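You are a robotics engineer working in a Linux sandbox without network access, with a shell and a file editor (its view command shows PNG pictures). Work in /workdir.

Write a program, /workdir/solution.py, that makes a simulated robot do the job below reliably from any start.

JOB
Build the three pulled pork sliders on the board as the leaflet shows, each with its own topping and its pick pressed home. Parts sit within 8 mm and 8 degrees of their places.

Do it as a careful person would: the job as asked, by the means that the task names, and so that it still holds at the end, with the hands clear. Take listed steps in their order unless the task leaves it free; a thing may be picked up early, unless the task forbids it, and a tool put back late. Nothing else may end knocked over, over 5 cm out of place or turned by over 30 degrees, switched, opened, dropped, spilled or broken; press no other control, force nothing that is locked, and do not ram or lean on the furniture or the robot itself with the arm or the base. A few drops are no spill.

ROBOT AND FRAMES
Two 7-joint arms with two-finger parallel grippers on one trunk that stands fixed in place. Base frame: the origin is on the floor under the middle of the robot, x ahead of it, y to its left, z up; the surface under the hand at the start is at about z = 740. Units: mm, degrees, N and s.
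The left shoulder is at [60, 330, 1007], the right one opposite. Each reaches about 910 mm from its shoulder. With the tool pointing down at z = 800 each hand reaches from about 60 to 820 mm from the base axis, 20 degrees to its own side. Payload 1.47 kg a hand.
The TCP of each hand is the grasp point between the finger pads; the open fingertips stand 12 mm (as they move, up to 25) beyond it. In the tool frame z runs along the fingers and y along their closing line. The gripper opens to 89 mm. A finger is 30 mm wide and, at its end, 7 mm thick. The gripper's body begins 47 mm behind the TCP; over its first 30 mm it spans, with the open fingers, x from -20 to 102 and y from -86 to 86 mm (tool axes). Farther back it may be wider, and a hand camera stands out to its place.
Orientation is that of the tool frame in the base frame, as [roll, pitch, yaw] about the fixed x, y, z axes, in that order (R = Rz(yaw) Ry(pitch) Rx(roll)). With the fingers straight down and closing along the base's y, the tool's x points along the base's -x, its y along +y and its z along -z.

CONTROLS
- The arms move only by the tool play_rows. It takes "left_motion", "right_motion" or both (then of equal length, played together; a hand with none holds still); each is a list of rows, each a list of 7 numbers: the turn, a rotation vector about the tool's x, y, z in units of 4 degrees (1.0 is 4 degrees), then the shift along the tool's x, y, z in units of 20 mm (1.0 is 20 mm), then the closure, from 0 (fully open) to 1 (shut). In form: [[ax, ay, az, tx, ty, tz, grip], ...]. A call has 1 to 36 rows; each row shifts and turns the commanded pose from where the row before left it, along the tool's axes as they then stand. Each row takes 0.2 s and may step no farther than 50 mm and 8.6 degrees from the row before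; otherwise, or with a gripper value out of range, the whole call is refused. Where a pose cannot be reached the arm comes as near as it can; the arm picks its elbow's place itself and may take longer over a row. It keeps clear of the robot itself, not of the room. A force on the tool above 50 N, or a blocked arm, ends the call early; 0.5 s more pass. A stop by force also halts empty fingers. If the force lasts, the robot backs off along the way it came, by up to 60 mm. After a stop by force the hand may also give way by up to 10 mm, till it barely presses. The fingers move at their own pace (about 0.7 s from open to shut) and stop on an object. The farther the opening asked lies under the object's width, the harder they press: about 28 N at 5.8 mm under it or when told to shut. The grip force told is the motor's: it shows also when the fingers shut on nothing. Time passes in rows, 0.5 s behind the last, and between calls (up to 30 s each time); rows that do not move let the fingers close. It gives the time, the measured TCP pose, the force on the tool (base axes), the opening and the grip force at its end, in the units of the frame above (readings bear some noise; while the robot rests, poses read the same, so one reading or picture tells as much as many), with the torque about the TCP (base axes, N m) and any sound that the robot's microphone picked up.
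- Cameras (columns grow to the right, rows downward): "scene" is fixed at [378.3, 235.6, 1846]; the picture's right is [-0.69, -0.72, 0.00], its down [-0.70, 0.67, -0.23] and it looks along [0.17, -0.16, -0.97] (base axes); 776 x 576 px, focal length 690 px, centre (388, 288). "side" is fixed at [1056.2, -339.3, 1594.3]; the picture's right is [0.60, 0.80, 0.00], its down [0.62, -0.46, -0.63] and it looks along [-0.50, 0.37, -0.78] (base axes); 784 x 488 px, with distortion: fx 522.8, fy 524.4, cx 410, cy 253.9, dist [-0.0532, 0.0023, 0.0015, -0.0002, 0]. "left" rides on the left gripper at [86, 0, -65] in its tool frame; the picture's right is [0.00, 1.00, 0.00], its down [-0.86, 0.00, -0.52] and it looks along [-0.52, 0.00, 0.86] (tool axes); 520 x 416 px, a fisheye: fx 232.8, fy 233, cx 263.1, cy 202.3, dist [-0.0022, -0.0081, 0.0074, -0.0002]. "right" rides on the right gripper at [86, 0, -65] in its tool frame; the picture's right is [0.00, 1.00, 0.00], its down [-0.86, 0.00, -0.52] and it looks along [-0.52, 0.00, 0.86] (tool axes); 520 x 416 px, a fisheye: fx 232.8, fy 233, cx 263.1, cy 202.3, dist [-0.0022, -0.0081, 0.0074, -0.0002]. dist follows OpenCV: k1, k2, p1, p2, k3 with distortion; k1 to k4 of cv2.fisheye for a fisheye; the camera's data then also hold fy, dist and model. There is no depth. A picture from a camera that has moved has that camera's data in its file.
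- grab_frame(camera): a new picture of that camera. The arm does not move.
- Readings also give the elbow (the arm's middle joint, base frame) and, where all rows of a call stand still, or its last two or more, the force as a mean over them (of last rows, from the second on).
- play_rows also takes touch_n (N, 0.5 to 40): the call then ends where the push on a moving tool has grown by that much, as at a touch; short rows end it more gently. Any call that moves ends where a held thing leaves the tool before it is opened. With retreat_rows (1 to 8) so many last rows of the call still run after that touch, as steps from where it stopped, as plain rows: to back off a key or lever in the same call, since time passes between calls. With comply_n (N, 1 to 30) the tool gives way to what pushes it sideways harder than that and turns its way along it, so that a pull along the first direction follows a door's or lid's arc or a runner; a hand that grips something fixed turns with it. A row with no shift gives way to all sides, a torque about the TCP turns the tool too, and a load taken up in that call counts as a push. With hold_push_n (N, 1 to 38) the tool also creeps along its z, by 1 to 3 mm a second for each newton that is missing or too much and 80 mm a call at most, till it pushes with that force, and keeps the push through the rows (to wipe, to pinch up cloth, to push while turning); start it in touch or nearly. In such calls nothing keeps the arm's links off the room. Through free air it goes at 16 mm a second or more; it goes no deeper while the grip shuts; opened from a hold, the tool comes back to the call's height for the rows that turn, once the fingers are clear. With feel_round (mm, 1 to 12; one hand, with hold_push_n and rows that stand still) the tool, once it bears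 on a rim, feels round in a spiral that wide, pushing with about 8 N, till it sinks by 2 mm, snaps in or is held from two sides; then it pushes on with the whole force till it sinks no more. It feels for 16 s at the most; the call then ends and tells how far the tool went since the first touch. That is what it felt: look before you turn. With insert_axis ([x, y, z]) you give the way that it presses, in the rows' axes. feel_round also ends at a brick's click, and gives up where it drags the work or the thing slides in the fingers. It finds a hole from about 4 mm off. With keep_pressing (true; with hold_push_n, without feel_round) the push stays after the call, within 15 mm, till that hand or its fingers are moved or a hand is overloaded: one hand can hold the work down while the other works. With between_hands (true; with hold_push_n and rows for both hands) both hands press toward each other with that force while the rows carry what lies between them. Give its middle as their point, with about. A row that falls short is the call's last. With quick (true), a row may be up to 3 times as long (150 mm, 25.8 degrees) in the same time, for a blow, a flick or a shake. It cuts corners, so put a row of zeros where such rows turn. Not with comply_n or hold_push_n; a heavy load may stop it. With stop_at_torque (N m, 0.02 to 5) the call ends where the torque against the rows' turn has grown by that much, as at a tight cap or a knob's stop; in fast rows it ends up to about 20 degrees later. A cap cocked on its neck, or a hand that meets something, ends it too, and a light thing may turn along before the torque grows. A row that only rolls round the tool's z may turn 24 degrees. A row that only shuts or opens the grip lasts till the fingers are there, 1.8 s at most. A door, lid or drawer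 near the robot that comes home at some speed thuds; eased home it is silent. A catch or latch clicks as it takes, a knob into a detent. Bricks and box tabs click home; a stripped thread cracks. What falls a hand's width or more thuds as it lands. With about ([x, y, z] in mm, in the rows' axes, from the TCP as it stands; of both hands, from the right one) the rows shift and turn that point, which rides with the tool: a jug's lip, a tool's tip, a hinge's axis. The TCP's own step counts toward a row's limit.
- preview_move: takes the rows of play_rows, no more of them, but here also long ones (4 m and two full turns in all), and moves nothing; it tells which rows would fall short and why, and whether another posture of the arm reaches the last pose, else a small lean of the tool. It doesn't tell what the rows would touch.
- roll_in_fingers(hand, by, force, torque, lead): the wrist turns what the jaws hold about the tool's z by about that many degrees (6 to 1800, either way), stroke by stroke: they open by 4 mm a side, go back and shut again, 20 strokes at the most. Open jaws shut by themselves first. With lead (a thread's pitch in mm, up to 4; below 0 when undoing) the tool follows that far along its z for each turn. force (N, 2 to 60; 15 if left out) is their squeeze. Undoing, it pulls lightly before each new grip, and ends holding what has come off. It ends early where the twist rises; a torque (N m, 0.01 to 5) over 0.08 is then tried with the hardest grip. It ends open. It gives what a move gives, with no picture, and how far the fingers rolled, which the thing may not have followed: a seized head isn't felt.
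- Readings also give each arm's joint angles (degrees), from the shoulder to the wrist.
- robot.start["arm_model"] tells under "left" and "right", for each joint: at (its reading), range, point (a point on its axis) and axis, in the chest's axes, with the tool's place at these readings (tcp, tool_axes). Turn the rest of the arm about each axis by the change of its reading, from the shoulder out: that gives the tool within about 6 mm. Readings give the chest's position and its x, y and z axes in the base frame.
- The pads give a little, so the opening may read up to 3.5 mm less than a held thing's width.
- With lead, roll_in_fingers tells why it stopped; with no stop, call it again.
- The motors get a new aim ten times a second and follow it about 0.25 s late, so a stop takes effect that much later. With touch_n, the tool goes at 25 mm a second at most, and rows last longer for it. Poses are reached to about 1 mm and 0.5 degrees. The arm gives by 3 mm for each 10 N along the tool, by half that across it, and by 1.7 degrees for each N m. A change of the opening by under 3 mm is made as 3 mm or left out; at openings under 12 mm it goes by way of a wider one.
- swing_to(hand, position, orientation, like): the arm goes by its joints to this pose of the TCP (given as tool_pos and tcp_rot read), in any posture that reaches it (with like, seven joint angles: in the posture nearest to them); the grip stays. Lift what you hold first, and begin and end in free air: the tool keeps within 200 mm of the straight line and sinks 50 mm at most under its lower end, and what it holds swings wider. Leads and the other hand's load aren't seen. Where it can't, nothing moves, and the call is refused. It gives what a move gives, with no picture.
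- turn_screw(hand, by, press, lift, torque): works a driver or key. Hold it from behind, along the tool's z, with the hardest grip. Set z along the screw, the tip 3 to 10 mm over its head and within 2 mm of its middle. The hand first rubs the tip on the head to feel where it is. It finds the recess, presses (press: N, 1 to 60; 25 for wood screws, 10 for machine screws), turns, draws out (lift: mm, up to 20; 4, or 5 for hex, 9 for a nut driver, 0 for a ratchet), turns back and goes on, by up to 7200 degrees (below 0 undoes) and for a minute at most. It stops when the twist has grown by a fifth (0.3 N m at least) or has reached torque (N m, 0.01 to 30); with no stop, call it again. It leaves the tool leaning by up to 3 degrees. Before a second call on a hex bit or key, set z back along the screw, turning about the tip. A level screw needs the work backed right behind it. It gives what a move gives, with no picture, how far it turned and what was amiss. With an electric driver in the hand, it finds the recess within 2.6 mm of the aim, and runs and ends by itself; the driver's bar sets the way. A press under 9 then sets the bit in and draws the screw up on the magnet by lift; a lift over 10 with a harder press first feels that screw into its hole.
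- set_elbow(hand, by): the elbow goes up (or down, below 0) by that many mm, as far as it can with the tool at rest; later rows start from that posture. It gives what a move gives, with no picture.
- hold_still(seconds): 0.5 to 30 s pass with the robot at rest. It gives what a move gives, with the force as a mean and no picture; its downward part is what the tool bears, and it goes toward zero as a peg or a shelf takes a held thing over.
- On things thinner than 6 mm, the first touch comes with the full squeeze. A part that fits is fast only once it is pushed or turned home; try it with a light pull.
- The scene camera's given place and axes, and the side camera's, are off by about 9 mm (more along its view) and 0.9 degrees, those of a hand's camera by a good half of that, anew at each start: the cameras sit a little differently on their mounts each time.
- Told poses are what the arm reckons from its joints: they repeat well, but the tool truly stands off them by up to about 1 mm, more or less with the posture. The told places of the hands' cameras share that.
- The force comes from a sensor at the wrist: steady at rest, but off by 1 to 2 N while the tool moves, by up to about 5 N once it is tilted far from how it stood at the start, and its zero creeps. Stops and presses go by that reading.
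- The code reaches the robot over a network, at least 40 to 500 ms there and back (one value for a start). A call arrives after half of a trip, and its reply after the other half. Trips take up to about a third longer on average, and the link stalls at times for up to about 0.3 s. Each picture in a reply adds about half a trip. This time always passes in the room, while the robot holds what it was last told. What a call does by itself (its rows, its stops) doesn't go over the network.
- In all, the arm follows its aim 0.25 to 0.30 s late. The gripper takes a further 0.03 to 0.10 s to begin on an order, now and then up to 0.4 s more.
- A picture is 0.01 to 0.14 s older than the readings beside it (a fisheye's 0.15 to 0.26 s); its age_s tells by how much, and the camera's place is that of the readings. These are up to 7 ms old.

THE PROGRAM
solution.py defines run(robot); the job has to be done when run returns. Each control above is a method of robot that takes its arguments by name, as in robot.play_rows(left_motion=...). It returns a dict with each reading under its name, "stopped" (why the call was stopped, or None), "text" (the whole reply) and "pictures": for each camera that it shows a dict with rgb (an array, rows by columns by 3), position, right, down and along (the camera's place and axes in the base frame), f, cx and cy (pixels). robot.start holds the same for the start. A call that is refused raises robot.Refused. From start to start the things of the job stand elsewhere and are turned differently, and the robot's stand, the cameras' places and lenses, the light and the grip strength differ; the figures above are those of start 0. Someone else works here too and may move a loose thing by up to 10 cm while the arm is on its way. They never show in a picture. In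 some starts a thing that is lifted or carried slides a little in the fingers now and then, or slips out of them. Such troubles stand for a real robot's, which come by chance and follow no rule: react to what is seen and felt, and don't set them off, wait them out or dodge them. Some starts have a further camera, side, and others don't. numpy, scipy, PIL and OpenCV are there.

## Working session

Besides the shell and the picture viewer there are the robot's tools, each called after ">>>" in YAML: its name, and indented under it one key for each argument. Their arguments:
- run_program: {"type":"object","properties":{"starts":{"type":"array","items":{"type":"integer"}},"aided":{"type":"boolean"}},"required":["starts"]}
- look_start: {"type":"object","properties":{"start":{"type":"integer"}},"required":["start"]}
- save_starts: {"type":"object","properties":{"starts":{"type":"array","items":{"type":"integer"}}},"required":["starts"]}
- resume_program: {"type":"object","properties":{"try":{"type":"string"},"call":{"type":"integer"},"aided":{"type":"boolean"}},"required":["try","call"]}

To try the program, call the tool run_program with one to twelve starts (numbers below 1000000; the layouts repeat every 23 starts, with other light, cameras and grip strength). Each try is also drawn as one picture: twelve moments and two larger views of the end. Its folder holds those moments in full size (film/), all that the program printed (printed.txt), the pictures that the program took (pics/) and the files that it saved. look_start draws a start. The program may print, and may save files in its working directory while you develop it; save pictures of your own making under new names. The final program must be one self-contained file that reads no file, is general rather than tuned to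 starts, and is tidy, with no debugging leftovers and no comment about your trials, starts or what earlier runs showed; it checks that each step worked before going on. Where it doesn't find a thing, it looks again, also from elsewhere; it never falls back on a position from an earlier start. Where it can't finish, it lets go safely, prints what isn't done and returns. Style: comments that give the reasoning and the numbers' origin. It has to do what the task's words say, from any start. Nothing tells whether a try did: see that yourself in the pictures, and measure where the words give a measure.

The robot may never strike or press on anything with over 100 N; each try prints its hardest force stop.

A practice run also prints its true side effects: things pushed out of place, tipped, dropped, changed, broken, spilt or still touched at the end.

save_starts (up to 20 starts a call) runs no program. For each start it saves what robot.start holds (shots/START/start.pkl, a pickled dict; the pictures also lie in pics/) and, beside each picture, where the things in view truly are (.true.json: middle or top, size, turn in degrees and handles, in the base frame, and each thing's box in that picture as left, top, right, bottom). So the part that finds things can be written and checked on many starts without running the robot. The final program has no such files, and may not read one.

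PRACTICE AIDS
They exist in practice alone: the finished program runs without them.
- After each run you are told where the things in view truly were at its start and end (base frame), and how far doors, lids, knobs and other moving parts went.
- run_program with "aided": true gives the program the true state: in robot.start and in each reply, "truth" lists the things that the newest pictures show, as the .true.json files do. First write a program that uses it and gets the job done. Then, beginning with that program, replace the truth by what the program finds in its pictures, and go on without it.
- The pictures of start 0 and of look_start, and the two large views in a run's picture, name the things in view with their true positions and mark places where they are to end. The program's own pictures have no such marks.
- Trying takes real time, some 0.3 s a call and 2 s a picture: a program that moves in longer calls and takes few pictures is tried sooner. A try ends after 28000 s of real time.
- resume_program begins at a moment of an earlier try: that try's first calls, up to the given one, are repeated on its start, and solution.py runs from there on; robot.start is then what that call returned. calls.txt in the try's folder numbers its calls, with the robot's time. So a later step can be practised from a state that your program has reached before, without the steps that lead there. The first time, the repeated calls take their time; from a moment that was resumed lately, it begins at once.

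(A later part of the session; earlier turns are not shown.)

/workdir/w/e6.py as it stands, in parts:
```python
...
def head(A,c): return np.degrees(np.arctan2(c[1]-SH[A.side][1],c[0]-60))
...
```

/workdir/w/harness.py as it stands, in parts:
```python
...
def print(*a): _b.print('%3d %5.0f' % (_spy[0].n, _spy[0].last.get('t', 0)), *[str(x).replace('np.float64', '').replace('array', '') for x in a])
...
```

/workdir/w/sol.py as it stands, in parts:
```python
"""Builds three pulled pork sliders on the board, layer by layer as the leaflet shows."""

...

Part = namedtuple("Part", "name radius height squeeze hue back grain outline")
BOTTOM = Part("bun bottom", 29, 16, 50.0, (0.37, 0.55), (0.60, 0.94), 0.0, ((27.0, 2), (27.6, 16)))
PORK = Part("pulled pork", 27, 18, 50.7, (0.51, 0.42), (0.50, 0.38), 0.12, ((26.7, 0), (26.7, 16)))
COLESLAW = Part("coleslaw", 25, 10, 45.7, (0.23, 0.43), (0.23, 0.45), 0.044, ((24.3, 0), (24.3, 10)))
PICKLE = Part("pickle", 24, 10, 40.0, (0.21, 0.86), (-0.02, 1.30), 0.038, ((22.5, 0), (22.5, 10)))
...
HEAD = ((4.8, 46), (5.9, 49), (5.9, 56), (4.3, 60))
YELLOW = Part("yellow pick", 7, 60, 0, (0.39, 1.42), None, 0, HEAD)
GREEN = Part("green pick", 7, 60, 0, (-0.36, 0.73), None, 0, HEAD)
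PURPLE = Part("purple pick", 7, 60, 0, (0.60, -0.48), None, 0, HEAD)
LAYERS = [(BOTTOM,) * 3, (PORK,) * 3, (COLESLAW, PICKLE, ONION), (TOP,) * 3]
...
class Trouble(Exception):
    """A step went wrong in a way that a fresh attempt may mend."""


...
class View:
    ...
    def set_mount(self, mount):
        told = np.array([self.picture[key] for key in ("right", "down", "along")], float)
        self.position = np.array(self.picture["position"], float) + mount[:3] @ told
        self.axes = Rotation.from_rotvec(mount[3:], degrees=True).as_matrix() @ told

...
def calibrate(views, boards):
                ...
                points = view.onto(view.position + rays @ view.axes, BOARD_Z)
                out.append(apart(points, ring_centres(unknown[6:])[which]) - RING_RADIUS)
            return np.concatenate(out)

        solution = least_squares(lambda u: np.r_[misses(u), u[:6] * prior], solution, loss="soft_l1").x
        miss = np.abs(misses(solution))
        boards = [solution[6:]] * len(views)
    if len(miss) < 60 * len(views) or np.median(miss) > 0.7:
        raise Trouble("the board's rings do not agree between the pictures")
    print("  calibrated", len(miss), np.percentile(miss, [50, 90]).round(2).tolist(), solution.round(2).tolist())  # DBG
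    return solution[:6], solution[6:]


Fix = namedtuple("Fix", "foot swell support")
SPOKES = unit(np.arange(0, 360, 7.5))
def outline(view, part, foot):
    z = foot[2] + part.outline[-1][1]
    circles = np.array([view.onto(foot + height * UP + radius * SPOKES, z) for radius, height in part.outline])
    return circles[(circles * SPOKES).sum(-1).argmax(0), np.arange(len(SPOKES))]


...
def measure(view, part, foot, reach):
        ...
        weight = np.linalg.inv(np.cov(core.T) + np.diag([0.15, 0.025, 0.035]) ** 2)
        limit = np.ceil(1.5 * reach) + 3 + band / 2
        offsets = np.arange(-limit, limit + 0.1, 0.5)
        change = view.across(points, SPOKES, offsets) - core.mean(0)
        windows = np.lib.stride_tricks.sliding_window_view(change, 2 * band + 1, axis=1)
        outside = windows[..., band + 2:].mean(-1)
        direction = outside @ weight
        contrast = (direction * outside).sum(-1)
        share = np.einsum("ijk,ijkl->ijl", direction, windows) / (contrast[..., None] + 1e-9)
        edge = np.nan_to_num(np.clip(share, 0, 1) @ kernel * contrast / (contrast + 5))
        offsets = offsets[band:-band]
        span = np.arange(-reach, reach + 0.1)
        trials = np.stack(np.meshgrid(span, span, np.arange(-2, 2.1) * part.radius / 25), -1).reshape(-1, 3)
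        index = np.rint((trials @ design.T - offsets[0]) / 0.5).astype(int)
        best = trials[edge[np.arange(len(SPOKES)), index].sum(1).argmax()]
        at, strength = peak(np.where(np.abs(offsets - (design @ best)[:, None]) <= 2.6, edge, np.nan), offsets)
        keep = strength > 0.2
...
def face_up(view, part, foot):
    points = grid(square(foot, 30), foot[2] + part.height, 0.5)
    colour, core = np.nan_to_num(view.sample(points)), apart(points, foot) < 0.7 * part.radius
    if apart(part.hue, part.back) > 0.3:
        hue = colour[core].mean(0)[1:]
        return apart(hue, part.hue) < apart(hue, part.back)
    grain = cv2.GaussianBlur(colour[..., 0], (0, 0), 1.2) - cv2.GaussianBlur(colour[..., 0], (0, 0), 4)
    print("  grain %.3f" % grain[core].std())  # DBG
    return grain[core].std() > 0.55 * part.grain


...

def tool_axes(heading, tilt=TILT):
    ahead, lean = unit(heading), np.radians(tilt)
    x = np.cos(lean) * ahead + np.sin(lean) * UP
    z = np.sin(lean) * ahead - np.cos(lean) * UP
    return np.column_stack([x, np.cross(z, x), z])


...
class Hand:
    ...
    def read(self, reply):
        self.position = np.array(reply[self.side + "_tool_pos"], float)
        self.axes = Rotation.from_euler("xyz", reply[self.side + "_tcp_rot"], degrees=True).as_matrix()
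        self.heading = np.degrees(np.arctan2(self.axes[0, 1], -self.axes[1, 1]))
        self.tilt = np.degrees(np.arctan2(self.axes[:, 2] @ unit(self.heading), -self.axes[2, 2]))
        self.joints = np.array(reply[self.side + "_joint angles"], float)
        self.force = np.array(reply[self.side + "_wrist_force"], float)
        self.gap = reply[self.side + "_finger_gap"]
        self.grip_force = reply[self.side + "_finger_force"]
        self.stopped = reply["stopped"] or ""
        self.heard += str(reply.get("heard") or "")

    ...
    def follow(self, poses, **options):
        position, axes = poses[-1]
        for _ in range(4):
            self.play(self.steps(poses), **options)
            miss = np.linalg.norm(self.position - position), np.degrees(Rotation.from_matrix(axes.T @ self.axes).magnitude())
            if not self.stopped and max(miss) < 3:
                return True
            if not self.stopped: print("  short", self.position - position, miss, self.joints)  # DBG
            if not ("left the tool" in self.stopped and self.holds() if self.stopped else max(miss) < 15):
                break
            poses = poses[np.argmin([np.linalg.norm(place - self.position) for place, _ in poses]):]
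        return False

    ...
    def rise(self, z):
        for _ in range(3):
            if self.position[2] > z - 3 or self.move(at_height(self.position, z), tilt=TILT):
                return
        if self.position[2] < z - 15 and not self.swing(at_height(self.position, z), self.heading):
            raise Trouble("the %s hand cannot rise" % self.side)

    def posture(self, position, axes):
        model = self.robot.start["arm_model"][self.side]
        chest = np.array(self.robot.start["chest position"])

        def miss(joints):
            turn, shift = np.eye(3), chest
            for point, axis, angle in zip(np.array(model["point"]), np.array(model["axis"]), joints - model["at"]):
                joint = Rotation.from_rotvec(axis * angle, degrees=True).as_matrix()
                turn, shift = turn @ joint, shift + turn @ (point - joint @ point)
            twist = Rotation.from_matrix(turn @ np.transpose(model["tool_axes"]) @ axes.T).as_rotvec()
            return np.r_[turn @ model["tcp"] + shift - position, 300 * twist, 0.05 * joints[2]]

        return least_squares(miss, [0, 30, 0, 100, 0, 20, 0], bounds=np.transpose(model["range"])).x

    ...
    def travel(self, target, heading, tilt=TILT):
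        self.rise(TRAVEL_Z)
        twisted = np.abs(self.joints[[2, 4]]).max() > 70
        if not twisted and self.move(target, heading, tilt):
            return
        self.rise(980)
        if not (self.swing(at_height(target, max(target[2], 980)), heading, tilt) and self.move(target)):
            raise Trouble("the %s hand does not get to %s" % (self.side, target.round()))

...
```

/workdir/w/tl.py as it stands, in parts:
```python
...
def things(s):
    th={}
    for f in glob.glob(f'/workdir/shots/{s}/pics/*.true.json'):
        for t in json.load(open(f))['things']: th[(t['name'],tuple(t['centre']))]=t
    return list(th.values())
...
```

View /workdir/w/a.png

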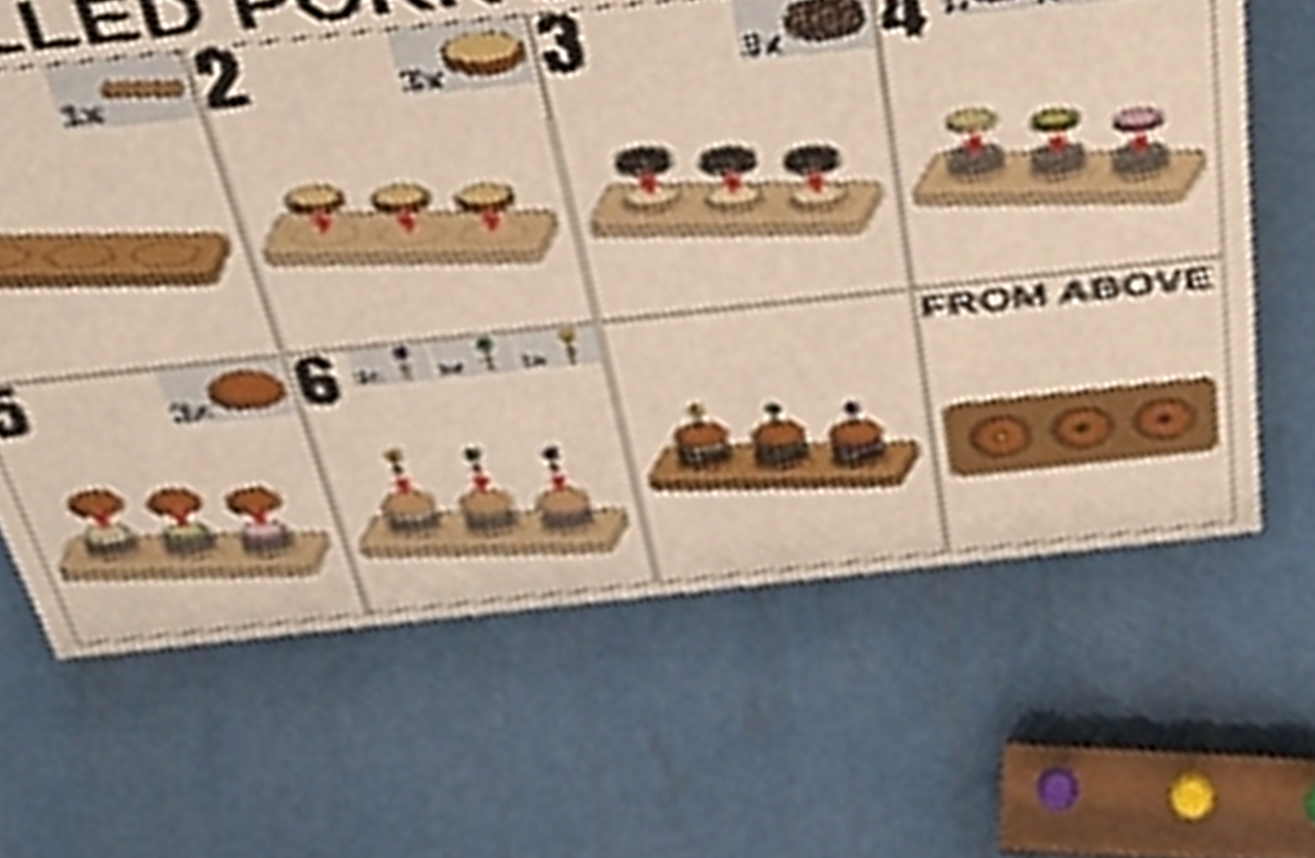

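```bash
cd /workdir && mkdir -p w/old && cp w/p1.py w/p2.py w/p3.py w/sol.py w/old/ && cat > w/p1.py <<'EOF'
"""Builds the three pulled pork sliders on the board, layer by layer as the leaflet shows.

The fixed scene camera only tells roughly where things are. All fine work goes by the hand cameras, which are first
calibrated on the rings printed on the board. Each part is then sighted from two heights, gripped lightly, measured
again in the fingers beside its stack, set down by touch and checked from above. A step that fails raises Trouble:
the hands let go, the part is searched for, laid face up again if it has tumbled, and the step is done anew.

Lengths are in mm, angles in degrees and forces in N, in the base frame. A part's "foot" is the middle of its
underside. A "heading" is the direction, about the base's z, toward which the fingers lean.
"""

from collections import namedtuple
from itertools import chain

import cv2
import numpy as np
from scipy.ndimage import binary_erosion, maximum_filter1d
from scipy.optimize import least_squares
from scipy.spatial.transform import Rotation

# ---------------------------------------------------------------- the things

# Heights: the table's is given; the others add the measured sizes of the things that stand on it.
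TABLE_Z = 740.0
DISH_Z, RIM_Z = 744.0, 753.0  # floor and rim of the three dishes
BOARD_Z = 758.0
HOLDER_Z, PICK_REST_Z = 768.0, 747.0  # top of the picks' holder, and the point of a pick that stands in it
LEVELS = (DISH_Z, 764.0, 785.0, 805.0)  # heights to search at, from a dish up to a topped stack, about 20 apart
WORK_AREA = (280, 880, -640, 700)  # x from, x to, y from, y to: as much of the table as the arms reach

BOARD_HALF = np.array([145.0, 58.0])  # the board measures 290 by 116
RING_RADIUS, RING_PITCH = 33.3, 88.0  # the three rings printed along its middle

# A hue is (log red/green, log green/blue) less the table's, which cancels the light and the camera's colour cast.
# The hues here are the things' means in the hand cameras' pictures.
TABLE_HUE, WOOD_HUE = (0.0, 0.0), (0.44, 0.56)

# squeeze: the opening that holds the part with 2 to 6 N. It lies under the width, as the pads and the food give.
# hue, back: of the upper and the lower face. grain: the scatter of log brightness over the upper face.
# outline: (radius, height) of the rings that can make up the part's silhouette; of a pick, those of its head.
Part = namedtuple("Part", "name radius height squeeze hue back grain outline")
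DOME = ((28.3, 2), (28.3, 8), (26, 15), (19, 22), (8, 26.5))
HEAD = ((4.8, 46), (5.9, 49), (5.9, 56), (4.3, 60))
BOTTOM = Part("bun bottom", 29, 16, 50.0, (0.37, 0.55), (0.60, 0.94), 0.0, ((27.0, 2), (27.6, 16)))
PORK = Part("pulled pork", 27, 18, 50.7, (0.51, 0.42), (0.50, 0.38), 0.12, ((26.7, 0), (26.7, 16)))
COLESLAW = Part("coleslaw", 25, 10, 45.7, (0.23, 0.43), (0.23, 0.45), 0.044, ((24.3, 0), (24.3, 10)))
PICKLE = Part("pickle", 24, 10, 40.0, (0.21, 0.86), (-0.02, 1.30), 0.038, ((22.5, 0), (22.5, 10)))
ONION = Part("onion", 25, 10, 46.0, (0.36, 0.08), (1.10, -0.50), 0.076, ((24.3, 0), (24.3, 10)))
TOP = Part("bun top", 29, 27, 50.0, (0.58, 0.86), (0.58, 0.92), 0.044, DOME)
YELLOW = Part("yellow pick", 7, 60, 0, (0.39, 1.42), None, 0, HEAD)
GREEN = Part("green pick", 7, 60, 0, (-0.36, 0.73), None, 0, HEAD)
PURPLE = Part("purple pick", 7, 60, 0, (0.60, -0.48), None, 0, HEAD)

# The leaflet's steps, each from the left slider to the right one.
LAYERS = [(BOTTOM,) * 3, (PORK,) * 3, (COLESLAW, PICKLE, ONION), (TOP,) * 3]
PICKS = (YELLOW, GREEN, PURPLE)
PARTS = (BOTTOM, PORK, COLESLAW, PICKLE, ONION, TOP) + PICKS

PICK_DEPTH = 21.0  # how far under the bun's crown the point of a pick sits when it is home
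ALLOWED = 4.5  # of the job's 8 mm; the rest is left for the error of measuring
DENT_FORCE = 7.0  # soft food keeps a dent from here on

# ---------------------------------------------------------------- the robot

CAMERA_IN_TOOL = np.array([86.0, 0.0, -65.0])
FULL_GAP = 89.0
TILT = 30.0  # at this lean of the tool its camera looks straight down, and the arm reaches farther
TRAVEL_Z = 915.0  # a finished slider is 868 high, and the fingertips stand up to 25 beyond the TCP
HIGH_Z = 980.0  # for swings, which may sink by 50, and for wide views
STILL = [0] * 6
UP = np.array([0.0, 0.0, 1.0])


class Trouble(Exception):
    """A step went wrong in a way that a fresh attempt may mend."""


def unit(degrees):
    """Level unit vectors in these directions."""
    angle = np.radians(degrees)
    return np.stack([np.cos(angle), np.sin(angle), np.zeros_like(angle)], -1)


def apart(a, b):
    """Distance by the first two coordinates, as seen from above."""
    return np.linalg.norm(np.asarray(a)[..., :2] - np.asarray(b)[..., :2], axis=-1)


def at_height(point, z):
    return np.array([point[0], point[1], z])


def normalised(vectors):
    return vectors / (np.linalg.norm(vectors, axis=-1, keepdims=True) + 1e-9)


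def square(centre, half):
    return centre[0] - half, centre[0] + half + 0.01, centre[1] - half, centre[1] + half + 0.01


def grid(area, z, step):
    """Points that cover an area at the height z, with x along the rows."""
    x, y = np.meshgrid(np.arange(area[0], area[1], step), np.arange(area[2], area[3], step), indexing="ij")
    return np.dstack([x, y, np.full(x.shape, z)])


SPOKES = unit(np.arange(0, 360, 7.5))


# ---------------------------------------------------------------- pictures

class View:
    """A picture that is read at points of the room. Its colours are (log brightness, hue), less the table's."""

    def __init__(self, picture, mount=np.zeros(6)):
        self.picture = picture
        self.set_mount(mount)
        rgb = cv2.GaussianBlur(picture["rgb"].astype(np.float32), (0, 0), 0.6)
        red, green, blue = np.log(rgb + 6).transpose(2, 0, 1)  # the 6 keeps the grain small in the dark
        colour = np.dstack([(red + green + blue) / 3, red - green, green - blue])
        lit = colour[::4, ::4][rgb[::4, ::4].mean(2) > 24]  # without the black fingers and the fisheye's border
        # The blue table is the coldest thing in view: begin with the coldest eighth and home in on its cluster.
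        warmth = lit[:, 1] + lit[:, 2]
        table = np.median(lit[warmth <= np.percentile(warmth, 12)], 0)
        for _ in range(4):
            table = np.median(lit[np.linalg.norm(lit[:, 1:] - table[1:], axis=1) < 0.08], 0)
        self.colour = colour - table

    def set_mount(self, mount):
        """Corrects the camera's told pose by a shift and a turn in its own axes."""
        told = np.array([self.picture[key] for key in ("right", "down", "along")], float)
        self.position = np.array(self.picture["position"], float) + mount[:3] @ told
        self.axes = Rotation.from_rotvec(mount[3:], degrees=True).as_matrix() @ told

    def project(self, points):
        lens = self.picture
        x, y, z = np.moveaxis((points - self.position) @ self.axes.T, -1, 0)
        if lens.get("model") == "fisheye":
            off_axis = np.hypot(x, y) + 1e-9
            angle = np.arctan2(off_axis, z)
            scale = angle * np.polyval([*lens["dist"][3::-1], 1], angle ** 2) / off_axis
        else:
            scale = 1 / np.maximum(z, 1e-3)
        return np.stack([lens["cx"] + lens["f"] * x * scale,
                         lens["cy"] + lens.get("fy", lens["f"]) * y * scale], -1)

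    def sample(self, points):
        """The colours at these points; NaN outside the picture."""
        pixels = self.project(points).astype(np.float32)
        colour = cv2.remap(self.colour, pixels.reshape(-1, pixels.shape[-2], 2), None,
                           cv2.INTER_LINEAR, borderValue=(np.nan,) * 3)
        return colour.reshape(*pixels.shape[:-1], 3)

    def across(self, points, normals, offsets):
        """Colour profiles across an edge. Each is the mean of four lines side by side, against the grain."""
        lines = points[:, None] + offsets[:, None] * normals[:, None]
        side = np.cross(normals, UP)[:, None]
        return np.mean([self.sample(lines + k * side) for k in (-1.2, -0.4, 0.4, 1.2)], 0)

    def onto(self, points, z):
        """Slides points along their lines of sight to the height z."""
        ray = points - self.position
        return self.position + ray * ((z - self.position[2]) / ray[..., 2])[..., None]


def likeness(colour, hue, spread=(0.08, 0.13)):
    """1 for the very hue, falling off as a bell. Green/blue scatters more than red/green."""
    return np.nan_to_num(np.exp(-0.5 * (((colour[..., -2:] - hue) / spread) ** 2).sum(-1)))


def covered(view, points):
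    """Where anything but the bare table is seen."""
    return likeness(view.sample(points), TABLE_HUE, (0.12, 0.18)) < 0.3


def peak(score, offsets):
    """Each row's peak: its offset, refined by a parabola, and its height, which is 0 where there is no true peak."""
    score = np.nan_to_num(score, nan=-9)
    i = score[:, 1:-1].argmax(1) + 1
    before, top, after = (score[np.arange(len(i)), i + k] for k in (-1, 0, 1))
    real = (top >= np.maximum(before, after)) & (np.minimum(before, after) > -9)
    shift = 0.5 * (before - after) / np.minimum(before - 2 * top + after, -1e-9)
    return offsets[i] + np.clip(shift, -1, 1) * (offsets[1] - offsets[0]), np.where(real, top, 0)


# ---------------------------------------------------------------- seeing the board, whose pose is (x, y, yaw)

def ring_centres(board):
    return at_height(board, BOARD_Z) + np.outer([-1, 0, 1], unit(board[2])) * RING_PITCH


def spot_board(view):
    """The rough pose of a board-sized patch of wood with none in a margin of 20 round it, or None."""
    points = grid(WORK_AREA, BOARD_Z, 5)
    wood = likeness(view.sample(points), WOOD_HUE, (0.12, 0.2)).astype(np.float32)
    offsets = grid(square((0, 0), 170), 0, 5)
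    best, board = 0.35, None  # a full view scores near 1, so this lets an arm hide half of the board
    for yaw in range(0, 180, 4):
        beyond = (np.abs(offsets @ unit(np.array([yaw, yaw + 90])).T) - BOARD_HALF).max(-1)
        inner, outer = beyond < 0, (beyond > 0) & (beyond < 20)
        kernel = (inner / inner.sum() - outer / outer.sum()).astype(np.float32)
        score = cv2.filter2D(wood, -1, kernel, borderType=cv2.BORDER_CONSTANT)
        if score.max() > best:
            best = score.max()
            board = np.array([*points[np.unravel_index(score.argmax(), score.shape)][:2], yaw], float)
    return board


def fit_board(view, known):
    """Refines a pose by the board's four edges, which stay in view when the rings are built over; or gives None."""
    board, scale = known, 1.0  # the scale takes up an error in the camera's distance
    for reach in (20, 8, 4):
        points, normals = [], []
        for turn, (out, length) in zip(range(0, 360, 90), [BOARD_HALF, BOARD_HALF[::-1]] * 2):
            normal, along = unit(board[2] + turn), unit(board[2] + turn + 90)
            edge = at_height(board, BOARD_Z) + scale * out * normal
            if (view.position - edge) @ normal > 0:
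                edge[2] = TABLE_Z  # this side faces the camera, so the wood ends down at the table
            points += [edge + s * along for s in np.linspace(16 - length, length - 16, 24)]  # corners are round
            normals += [normal] * 24
        points, normals = np.array(points), np.array(normals)
        offsets = np.arange(-reach - 3, reach + 3.1, 0.5)
        colour = view.across(points, normals, offsets)
        # From wood to table the warmth drops by 1. An edge counts only with wood 3 inside and table 3 outside.
        warmth = colour[..., 1] + colour[..., 2]
        at, drop = peak(warmth[:, 3:-9] - warmth[:, 9:-3], offsets[6:-6])
        index = np.rint((at - offsets[0]) / 0.5).astype(int)
        inside, outside = (colour[np.arange(len(at)), index + k] for k in (-6, 6))
        keep = ((drop > 0.3) & (likeness(outside, TABLE_HUE, (0.15, 0.2)) > 0.4)
                & (likeness(inside, WOOD_HUE, (0.15, 0.2)) > 0.4))
        # The unknowns are x, y, yaw and scale (in per cent); weak priors hold those that no edge shows.
        arms = points - at_height(board, 0)
        design = np.c_[normals[:, :2], np.radians(np.cross(arms, normals)[:, 2]), (arms * normals).sum(1) / 100]
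        fit = least_squares(lambda d: np.r_[(design @ d - at)[keep], d * [0.02, 0.02, 0.02, 0.2]],
                            np.zeros(4), loss="soft_l1" if reach > 8 else "cauchy", f_scale=reach / 6)
        board, scale = board + fit.x[:3], scale + fit.x[3] / 100
    ends, sides = (keep & (np.abs(design @ fit.x - at) < 1.5)).reshape(2, 2, 24).sum((0, 2))
    if min(ends, sides) >= 12 and abs(scale - 1) < 0.1:  # half an edge of either kind fixes the pose
        return board
    # With both ends hidden, the long sides can still confirm that the board has stayed where it was.
    unmoved = sides >= 16 and apart(ring_centres(board), ring_centres(known)).max() < 4
    return known if unmoved else None


def calibrate(views, boards):
    """The error of a hand camera's mount and the board's pose that make the rings agree in all views."""
    normals = np.tile(SPOKES, (3, 1))
    ring = np.repeat(np.arange(3), len(SPOKES))
    prior = np.array([0.4, 0.4, 0.4, 4, 4, 4])  # the mount is told to about 5 mm and half a degree
    solution = np.r_[np.zeros(6), boards[-1]]
    for reach in (12, 5):
        offsets = np.arange(-reach, reach + 0.1, 0.5)
        sightings = []
        for view, board in zip(views, boards):
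            # A ring is a line that is darker than the wood 2 to either side of it.
            points = ring_centres(board)[ring] + RING_RADIUS * normals
            light = view.across(points, normals, offsets)[..., 0]
            at, depth = peak(np.minimum(light[:, :-8], light[:, 8:]) - light[:, 4:-4], offsets[4:-4])
            rays = (points + at[:, None] * normals - view.position) @ view.axes.T
            on_wood = (depth > 0.05) & (likeness(view.sample(points - 6 * normals), WOOD_HUE, (0.15, 0.2)) > 0.4)
            sightings.append((view, rays[on_wood], ring[on_wood]))

        def misses(unknown):
            out = []
            for view, rays, which in sightings:
                view.set_mount(unknown[:6])
                points = view.onto(view.position + rays @ view.axes, BOARD_Z)
                out.append(apart(points, ring_centres(unknown[6:])[which]) - RING_RADIUS)
            return np.concatenate(out)

        solution = least_squares(lambda u: np.r_[misses(u), u[:6] * prior], solution, loss="soft_l1").x
        miss = np.abs(misses(solution))
        boards = [solution[6:]] * len(views)
    if len(miss) < 60 * len(views) or np.median(miss) > 0.7:  # over a ring in each view, to within a pixel
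        raise Trouble("the board's rings do not agree between the pictures")
    print("  calibrated", len(miss), np.percentile(miss, [50, 90]).round(2).tolist(), solution.round(2).tolist())  # DBG
    return solution[:6], solution[6:]


# ---------------------------------------------------------------- seeing parts that lie flat

# swell: by how much the radius looks larger than it should. support: the share of the outline that is seen.
Fix = namedtuple("Fix", "foot swell support")


def eye_level(part):
    """The height of the part's widest ring, by which it is located."""
    return max(part.outline)[1]


def silhouette(view, part, foot):
    """The outermost point of the part along each spoke, as this camera sees it."""
    z = foot[2] + part.outline[-1][1]
    circles = np.array([view.onto(foot + height * UP + radius * SPOKES, z) for radius, height in part.outline])
    return circles[(circles * SPOKES).sum(-1).argmax(0), np.arange(len(SPOKES))]


def hue_spread(part):
    """Strong hues change more with the light, and a pick's small head blends with what lies behind it."""
    return 0.05 + 0.05 * np.abs(part.hue) * [1, 2] * (2 if part in PICKS else 1)


def name_colour(colour):
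    scores = [likeness(colour, part.hue, hue_spread(part)) for part in PARTS]
    return PARTS[int(np.argmax(scores))] if max(scores) > 0.1 else None


def measure(view, part, foot, reach):
    """Fits the part's silhouette to the picture within reach of foot, at that height. Gives a Fix, or None.

    Buns on wood differ little in colour, so the part's own colour is learnt from its core, and an edge is where a
    profile passes from that to whatever lies outside.
    """
    foot = np.array(foot, float)
    band = int(min(5, round(part.radius / 2)))  # samples, 0.5 apart, on either side of an edge
    kernel = np.r_[-np.linspace(0.4, 1.6, band), 0, np.linspace(1.6, 0.4, band)] / band
    design = np.c_[SPOKES[:, :2], np.ones(len(SPOKES))]  # the unknowns are x, y and the swell
    for reach, core_size in ((reach, 0.55), (2, 0.8), (1, 0.85)):
        points = silhouette(view, part, foot)
        middle = points.mean(0)
        core = view.sample(middle + np.linspace(0.25, core_size, 10)[:, None, None] * (points - middle)).reshape(-1, 3)
        core = core[likeness(core, part.hue, (0.3, 0.45)) > 0.5]
        if len(core) < 200:  # of 480
            return None
        weight = np.linalg.inv(np.cov(core.T) + np.diag([0.15, 0.025, 0.035]) ** 2)  # shade changes the hue little
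        limit = np.ceil(1.5 * reach) + 3 + band / 2
        offsets = np.arange(-limit, limit + 0.1, 0.5)
        change = view.across(points, SPOKES, offsets) - core.mean(0)
        windows = np.lib.stride_tricks.sliding_window_view(change, 2 * band + 1, axis=1)
        outside = windows[..., band + 2:].mean(-1)
        direction = outside @ weight
        contrast = (direction * outside).sum(-1)
        share = np.einsum("ijk,ijkl->ijl", direction, windows) / (contrast[..., None] + 1e-9)
        edge = np.nan_to_num(np.clip(share, 0, 1) @ kernel * contrast / (contrast + 5))
        offsets = offsets[band:-band]
        # Try every whole shift, so that no neighbouring edge captures the fit; then refine on the edges near the best.
        span = np.arange(-reach, reach + 0.1)
        guesses = np.stack(np.meshgrid(span, span, np.arange(-2, 2.1) * part.radius / 25), -1).reshape(-1, 3)
        index = np.rint((guesses @ design.T - offsets[0]) / 0.5).astype(int)
        best = guesses[edge[np.arange(len(SPOKES)), index].sum(1).argmax()]
        at, strength = peak(np.where(np.abs(offsets - (design @ best)[:, None]) <= 2.6, edge, np.nan), offsets)
        keep = strength > 0.2
        fit = least_squares(lambda d: np.r_[(design @ d - at)[keep], 0.2 * (d - best)], best,
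                            loss="cauchy", f_scale=0.7)
        z = foot[2] + eye_level(part)
        foot[:2] += (view.onto(middle + [*fit.x[:2], 0], z) - view.onto(middle, z))[:2]
    support = (keep & (np.abs(design @ fit.x - at) < 1.5)).mean()
    if support < 0.35 or name_colour(np.median(core, 0)) is not part:  # a third of a circle still gives its middle
        return None
    return Fix(foot, fit.x[2], support)


def spot(view, part, area, base):
    """The feet of all parts of this kind that lie face up in the area, at about the height base."""
    step = 2 if part.radius > 10 else 1.5
    radius = max(part.outline)[0]
    points = grid(area, base + eye_level(part), step)
    colour = np.nan_to_num(view.sample(points))
    size = int(radius * 1.1 / step) | 1
    score = likeness(cv2.blur(colour, (size, size)), part.hue, hue_spread(part))
    if score.max() < 0.3:
        return []
    # The hue alone would also fit the board and the leaflet, so a round edge of the right size has to go with it.
    colour = cv2.GaussianBlur(colour, (0, 0), 0.8) * np.float32([0.5, 2, 1.5])
    rim = 0
    for spoke in SPOKES[::3]:
        inner, outer = (np.roll(colour, -np.rint(spoke[:2] * r / step).astype(int), (0, 1))
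                        for r in (radius - 3, radius + 3))
        rim = rim + np.minimum(np.linalg.norm(inner - outer, axis=2) / 0.25, 1) / len(SPOKES[::3])
    score = (np.sqrt(score) * rim ** 2).astype(np.float32)
    tops = (score > 0.35) & (score == cv2.dilate(score, np.ones((size | 7, size | 7), np.uint8)))
    found = []
    for point in points[tops][np.argsort(-score[tops])][:8]:
        fix = measure(view, part, at_height(point, base), max(3, part.radius // 5))
        if fix and fix.support > 0.5 and all(apart(fix.foot, other) > part.radius for other in found):
            found.append(fix.foot)
    return found


def triangulate(part, sightings):
    """The foot, with its height, from several (view, foot); and by how much the lines of sight miss it."""
    rays = [(view.position, view.onto(foot + eye_level(part) * UP, view.position[2] - 1) - view.position)
            for view, foot in sightings]
    design = np.vstack([np.c_[np.eye(2), ray[:2]] for _, ray in rays])
    target = np.concatenate([origin[:2] + ray[:2] * origin[2] for origin, ray in rays])
    point = np.linalg.lstsq(design, target, rcond=None)[0]
    return point - eye_level(part) * UP, np.abs(design @ point - target).max()


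def find_hole(view, foot):
    """The hole in a bun top's crown, or None: a spot that is an eighth darker than its surroundings."""
    points = grid(square(foot, 12), foot[2] + TOP.height, 0.25)
    light = np.nan_to_num(view.sample(points)[..., 0])
    dark = cv2.GaussianBlur(light, (0, 0), 16) - cv2.GaussianBlur(light, (0, 0), 4)  # over 4 mm and over 1 mm
    darkest = points[np.unravel_index(dark.argmax(), dark.shape)]
    if dark.max() < 0.12 or apart(darkest, foot) > 7:
        return None
    weight = np.maximum(dark - dark.max() / 2, 0) * (apart(points, darkest) < 4)
    return np.average(points.reshape(-1, 3), 0, weight.ravel())


def face_up(view, part, foot):
    """Tells a flat part's sides apart by their hues, or, where these are alike, by the plainness of the underside."""
    points = grid(square(foot, 30), foot[2] + part.height, 0.5)
    colour, core = np.nan_to_num(view.sample(points)), apart(points, foot) < 0.7 * part.radius
    if apart(part.hue, part.back) > 0.3:
        hue = colour[core].mean(0)[1:]
        return apart(hue, part.hue) < apart(hue, part.back)
    grain = cv2.GaussianBlur(colour[..., 0], (0, 0), 1.2) - cv2.GaussianBlur(colour[..., 0], (0, 0), 4)
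    print("  grain %.3f" % grain[core].std())  # DBG
    return grain[core].std() > 0.55 * part.grain


# ---------------------------------------------------------------- seeing parts that have tumbled

def waist(part):
    """The height of the middle of the part's widest band. A tumbled part is given by this centre and its axis."""
    radii, heights = np.transpose(part.outline)
    return heights[radii > radii.max() - 1].mean()


def centre_height(part, lean):
    """How high the middle of a leaning disc stands above its lowest point."""
    return part.radius * np.abs(np.sin(np.radians(lean))) + part.height / 2 * np.abs(np.cos(np.radians(lean)))


def either_side(colour, part, slack=1.0):
    """Likeness to either face, or to a blend of both, as the rim and glare give it."""
    blends = np.linspace(part.hue, part.back, 4)
    return np.max([likeness(colour, hue, slack * (0.07 + 0.1 * np.abs(hue)) * [1, 1.5]) for hue in blends], 0)


def farthest(part, axes, directions):
    """From the centre of a part with these axes to its farthest point in these directions."""
    radii, heights = (np.array(part.outline) - [0, waist(part)]).T
    along = (axes * directions).sum(-1, keepdims=True)
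    ring = (heights * along + radii * np.sqrt(1.0001 - along ** 2)).argmax(-1)[..., None]
    return heights[ring] * axes + radii[ring] * normalised(directions - along * axes)


def rim_score(view, part, poses):
    """How well each (centre, axis) fits, from 0 to 1: the part's hue inside its silhouette, and an edge all along."""
    centres, axes = poses[:, None, :3], poses[:, None, 3:]
    distance = np.linalg.norm(centres - view.position, axis=-1, keepdims=True)
    sight = (centres - view.position) / distance
    first = normalised(np.cross(axes, sight))
    squash = 0.25 + 0.75 * np.abs((axes * sight).sum(-1, keepdims=True))  # spreads the points over a slim ellipse
    outward = normalised(squash * SPOKES[1::2, :1] * first + SPOKES[1::2, 1:2] * np.cross(sight, first))
    arms = farthest(part, axes, normalised(outward - sight * part.radius / distance))
    core, inner, outer = (view.sample(centres + arm) for arm in (0.55 * arms, arms - 2 * outward, arms + 2 * outward))
    edge = np.nan_to_num(np.linalg.norm((inner - outer) * [0.5, 2, 1.5], axis=-1))
    return (edge / (edge + 0.2) * either_side(inner, part, 1.5)).mean(1) * np.sqrt(either_side(core, part).mean(1))


def fit_tumbled(views, part, centre):
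    """Centre, upward axis and score. The score has many peaks, so poses are drawn ever closer round the best ones."""
    random = np.random.default_rng(0)
    poses = np.array([[*centre, *UP], [*centre, *-UP]])
    for spread in np.geomspace(1, 0.04, 12):
        drawn = random.choice(poses, 1200) + spread * random.normal(size=(1200, 6)) * np.repeat([12, 0.7], 3)
        drawn[:, 3:] = normalised(drawn[:, 3:])
        drawn[:, 2] = np.maximum(drawn[:, 2], TABLE_Z - 2 - farthest(part, drawn[:, 3:], -UP)[:, 2])  # not in the table
        drawn = np.vstack([poses, drawn])
        score = np.mean([rim_score(view, part, drawn) for view in views], 0)
        poses = drawn[np.argsort(-score)[:30]]
    return poses[0, :3], poses[0, 3:] * np.sign(poses[0, 5]), score.max()


def spot_tumbled(view, part, area, taken):
    """The best fit of such a part in the area, however it lies, leaving out those at the centres taken; or None."""
    points = grid(area, BOARD_Z + 4, 3)
    score = cv2.GaussianBlur(either_side(cv2.blur(np.nan_to_num(view.sample(points)), (3, 3)), part), (0, 0), 3)
    for centre in taken:
        score[apart(view.onto(points, centre[2]), centre) < part.radius] = 0
    tops = (score > 0.3) & (score == cv2.dilate(score, np.ones((15, 15), np.uint8)))
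    fits = [fit_tumbled([view], part, point) for point in points[tops][np.argsort(-score[tops])][:8]]
    fits = [fit for fit in fits if all(apart(view.onto(fit[0], centre[2]), centre) > 15 for centre in taken)]
    return max(fits, key=lambda fit: fit[2], default=None)


EOF
cat > w/p2.py <<'EOF'
# ---------------------------------------------------------------- moving

def tool_axes(heading, tilt=TILT):
    """The tool's axes, as columns, with the fingers leaning toward heading and closing level across it."""
    ahead, lean = unit(heading), np.radians(tilt)
    x = np.cos(lean) * ahead + np.sin(lean) * UP
    z = np.sin(lean) * ahead - np.cos(lean) * UP
    return np.column_stack([x, np.cross(z, x), z])


def fingertip(gap):
    """How far beyond the TCP the tips stand. They swing on an arc, from 12 when open to 25 when shut."""
    return np.interp(gap, [0, 18, 49, 58, 71, 89], [25, 25.5, 23.3, 21.9, 18.7, 12.7])


def underside(gap):
    """The points of the leaning gripper that can meet something, in the tool's axes: fingers, body and wrist."""
    tip = fingertip(gap)
    finger = [(0, tip), (7, tip), (13, tip - 18), (22, -18), (42, -40)]  # (outward from the pad, z); it is 30 wide
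    points = [(x, side * (gap / 2 + out), z) for x in (-15, 0, 15) for side in (-1, 1) for out, z in finger]
    points += [(-20, y, -47) for y in np.linspace(-86, 86, 15)]
    points += [(-58, y, z) for y in (-22, -7, 7, 22) for z in (-80, -95, -110, -130)]
    return np.array(points)


def clear_height(position, shape, things):
    """The TCP height that keeps a shape 9 above all things within 20 of it. A thing is (x, y, radius, top)."""
    near = apart((position + shape)[:, None], things) < things[:, 2] + 20
    return (things[:, 3] + 9 - shape[:, None, 2])[near].max(initial=0)


class Hand:
    """One arm with its gripper and camera. It works in its shoulder's polar coordinates, which spares the wrist."""

    def __init__(self, robot, side):
        self.robot, self.side = robot, side
        self.outward = 1 if side == "left" else -1
        self.shoulder = np.array([60.0, 330.0 * self.outward, 0.0])
        self.mount = np.zeros(6)
        self.asked_gap = FULL_GAP
        self.parked = False
        self.load = None
        self.heard = ""
        self.read(robot.start)

    def read(self, reply):
        self.position = np.array(reply[self.side + "_tool_pos"], float)
        self.axes = Rotation.from_euler("xyz", reply[self.side + "_tcp_rot"], degrees=True).as_matrix()
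        self.heading = np.degrees(np.arctan2(self.axes[0, 1], -self.axes[1, 1]))
        self.tilt = np.degrees(np.arctan2(self.axes[:, 2] @ unit(self.heading), -self.axes[2, 2]))
        self.joints = np.array(reply[self.side + "_joint angles"], float)
        self.force = np.array(reply[self.side + "_wrist_force"], float)
        self.gap = reply[self.side + "_finger_gap"]
        self.grip_force = reply[self.side + "_finger_force"]
        self.stopped = reply["stopped"] or ""
        self.heard += str(reply.get("heard") or "")

    def azimuth(self, point):
        return np.degrees(np.arctan2(*(point - self.shoulder)[1::-1]))

    def strain(self, points, limit=770):
        """How far points lie outside the easy reach. The leaning tool gets from 340 to 838 from the shoulder."""
        reach = apart(points, self.shoulder)
        return max(np.max(reach) - limit, 380 - np.min(reach), 0)

    def holds(self):
        """Empty fingers read 0.1 N at their asked opening, and more only when they are shut on each other."""
        return self.grip_force > 0.5 and self.gap > 5

    def play(self, steps, **options):
        rows = [[*map(float, step), 1 - self.asked_gap / FULL_GAP] for step in steps]
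        self.parked = False
        for first in range(0, len(rows), 36):
            self.read(self.robot.play_rows(**{self.side + "_motion": rows[first:first + 36]}, **options))
            if self.stopped:
                break

    def route(self, target, heading, tilt=TILT, step=40):
        """Poses, a step apart, on an arc round the shoulder."""
        start, end = ([apart(p, self.shoulder), self.azimuth(p), p[2], h, t]
                      for p, h, t in ((self.position, self.heading, self.tilt), (target, heading, tilt)))
        change = np.subtract(end, start)
        length = np.linalg.norm([change[0], np.radians(change[1]) * max(start[0], end[0]), change[2]])
        count = int(np.ceil(max(length / step, np.hypot(*change[3:]) / 7.5, 1)))
        return [(self.shoulder + reach * unit(azimuth) + z * UP, tool_axes(h, t))
                for reach, azimuth, z, h, t in np.linspace(start, end, count + 1)[1:]]

    def steps(self, poses):
        """Rows through these poses, in units of 4 degrees and 20 mm, and under a row's limit of 8.6 and 50."""
        position, axes = self.position, self.axes
        for next_position, next_axes in poses:
            turn = Rotation.from_matrix(axes.T @ next_axes).as_rotvec(degrees=True)
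            shift = next_position - position
            count = int(max(np.linalg.norm(shift) / 45, np.linalg.norm(turn) / 8)) + 1
            for _ in range(count):
                yield [*turn / count / 4, *axes.T @ shift / count / 20]
                axes = axes @ Rotation.from_rotvec(turn / count, degrees=True).as_matrix()
            position = next_position
        yield STILL  # the arm follows a good row late

    def follow(self, poses, **options):
        """Goes through the poses and tells whether it got to the last, to within 3 mm and 3 degrees."""
        position, axes = poses[-1]
        for _ in range(4):
            self.play(self.steps(poses), **options)
            twist = np.degrees(Rotation.from_matrix(axes.T @ self.axes).magnitude())
            miss = max(np.linalg.norm(self.position - position), twist)
            if not self.stopped and miss < 3:
                return True
            if not self.stopped: print("  short", self.position - position, miss, self.joints)  # DBG
            # Go on after a small miss, and after an alarm that the thing has left the tool while it is still held.
            near_miss = not self.stopped and miss < 15
            if not (near_miss or "left the tool" in self.stopped and self.holds()):
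                break
            poses = poses[np.argmin([np.linalg.norm(place - self.position) for place, _ in poses]):]
        return False

    def move(self, target, heading=None, tilt=None, step=40, **options):
        heading = self.heading if heading is None else heading
        tilt = self.tilt if tilt is None else tilt
        return self.follow(self.route(target, heading, tilt, step), **options)

    def rise(self, z):
        for _ in range(3):
            if self.position[2] > z - 3 or self.move(at_height(self.position, z), tilt=TILT):
                return
        if self.position[2] < z - 15 and not self.swing(at_height(self.position, z), self.heading):
            raise Trouble("the %s hand cannot rise" % self.side)

    def posture(self, position, axes):
        """Joint angles for a pose, by the arm's model, with the elbow up and the upper arm hardly rolled."""
        model = self.robot.start["arm_model"][self.side]
        chest = np.array(self.robot.start["chest position"])

        def miss(joints):
            turn, shift = np.eye(3), chest
            for point, axis, angle in zip(np.array(model["point"]), np.array(model["axis"]), joints - model["at"]):
                joint = Rotation.from_rotvec(axis * angle, degrees=True).as_matrix()
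                turn, shift = turn @ joint, shift + turn @ (point - joint @ point)
            twist = Rotation.from_matrix(turn @ np.transpose(model["tool_axes"]) @ axes.T).as_rotvec()
            return np.r_[turn @ model["tcp"] + shift - position, 300 * twist, 0.05 * joints[2]]

        return least_squares(miss, [0, 30, 0, 100, 0, 20, 0], bounds=np.transpose(model["range"])).x

    def swing(self, position, heading, tilt=TILT):
        """Goes by the joints into the plain posture for a pose, and tells whether it got there."""
        axes = tool_axes(heading, tilt)
        self.parked = False
        try:
            self.read(self.robot.swing_to(
                hand=self.side, position=position.tolist(), like=self.posture(position, axes).tolist(),
                orientation=Rotation.from_matrix(axes).as_euler("xyz", degrees=True).tolist()))
        except self.robot.Refused:
            return False
        return np.linalg.norm(self.position - position) < 3

    def travel(self, target, heading, tilt=TILT):
        """Goes through the free air. Rows can wind the arm's two rolling joints up; a swing unwinds them."""
        self.rise(TRAVEL_Z)
        wound_up = np.abs(self.joints[[2, 4]]).max() > 70
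        if not wound_up and self.move(target, heading, tilt):
            return
        self.rise(HIGH_Z)
        if not (self.swing(at_height(target, max(target[2], HIGH_Z)), heading, tilt) and self.move(target)):
            raise Trouble("the %s hand does not get to %s" % (self.side, target.round()))

    def parking_pose(self):
        """High up on the hand's own side, out of the other arm's way and of the scene camera's view of the board."""
        heading = 25 * self.outward
        return self.shoulder + 480 * unit(heading) + HIGH_Z * UP, heading

    def park(self):
        if not self.parked:
            self.travel(*self.parking_pose())
            self.parked = True

    def set_gap(self, gap):
        self.asked_gap = gap
        for _ in range(3):  # a call that ends early may leave the fingers on their way
            self.play([STILL] * 2)
            if not self.stopped:
                break

    def look(self):
        return View(self.robot.grab_frame(camera=self.side)["pictures"][self.side], self.mount)

    def look_down(self, point, z=TRAVEL_Z, short=0):
        """A picture from over the point, or from short of it, which puts the point farther from the fingers."""
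        heading = self.azimuth(point)
        target = point - tool_axes(heading) @ CAMERA_IN_TOOL - short * unit(heading)
        self.travel(at_height(target, z), heading)
        return self.look()


EOF
```

```text
(no output)
```

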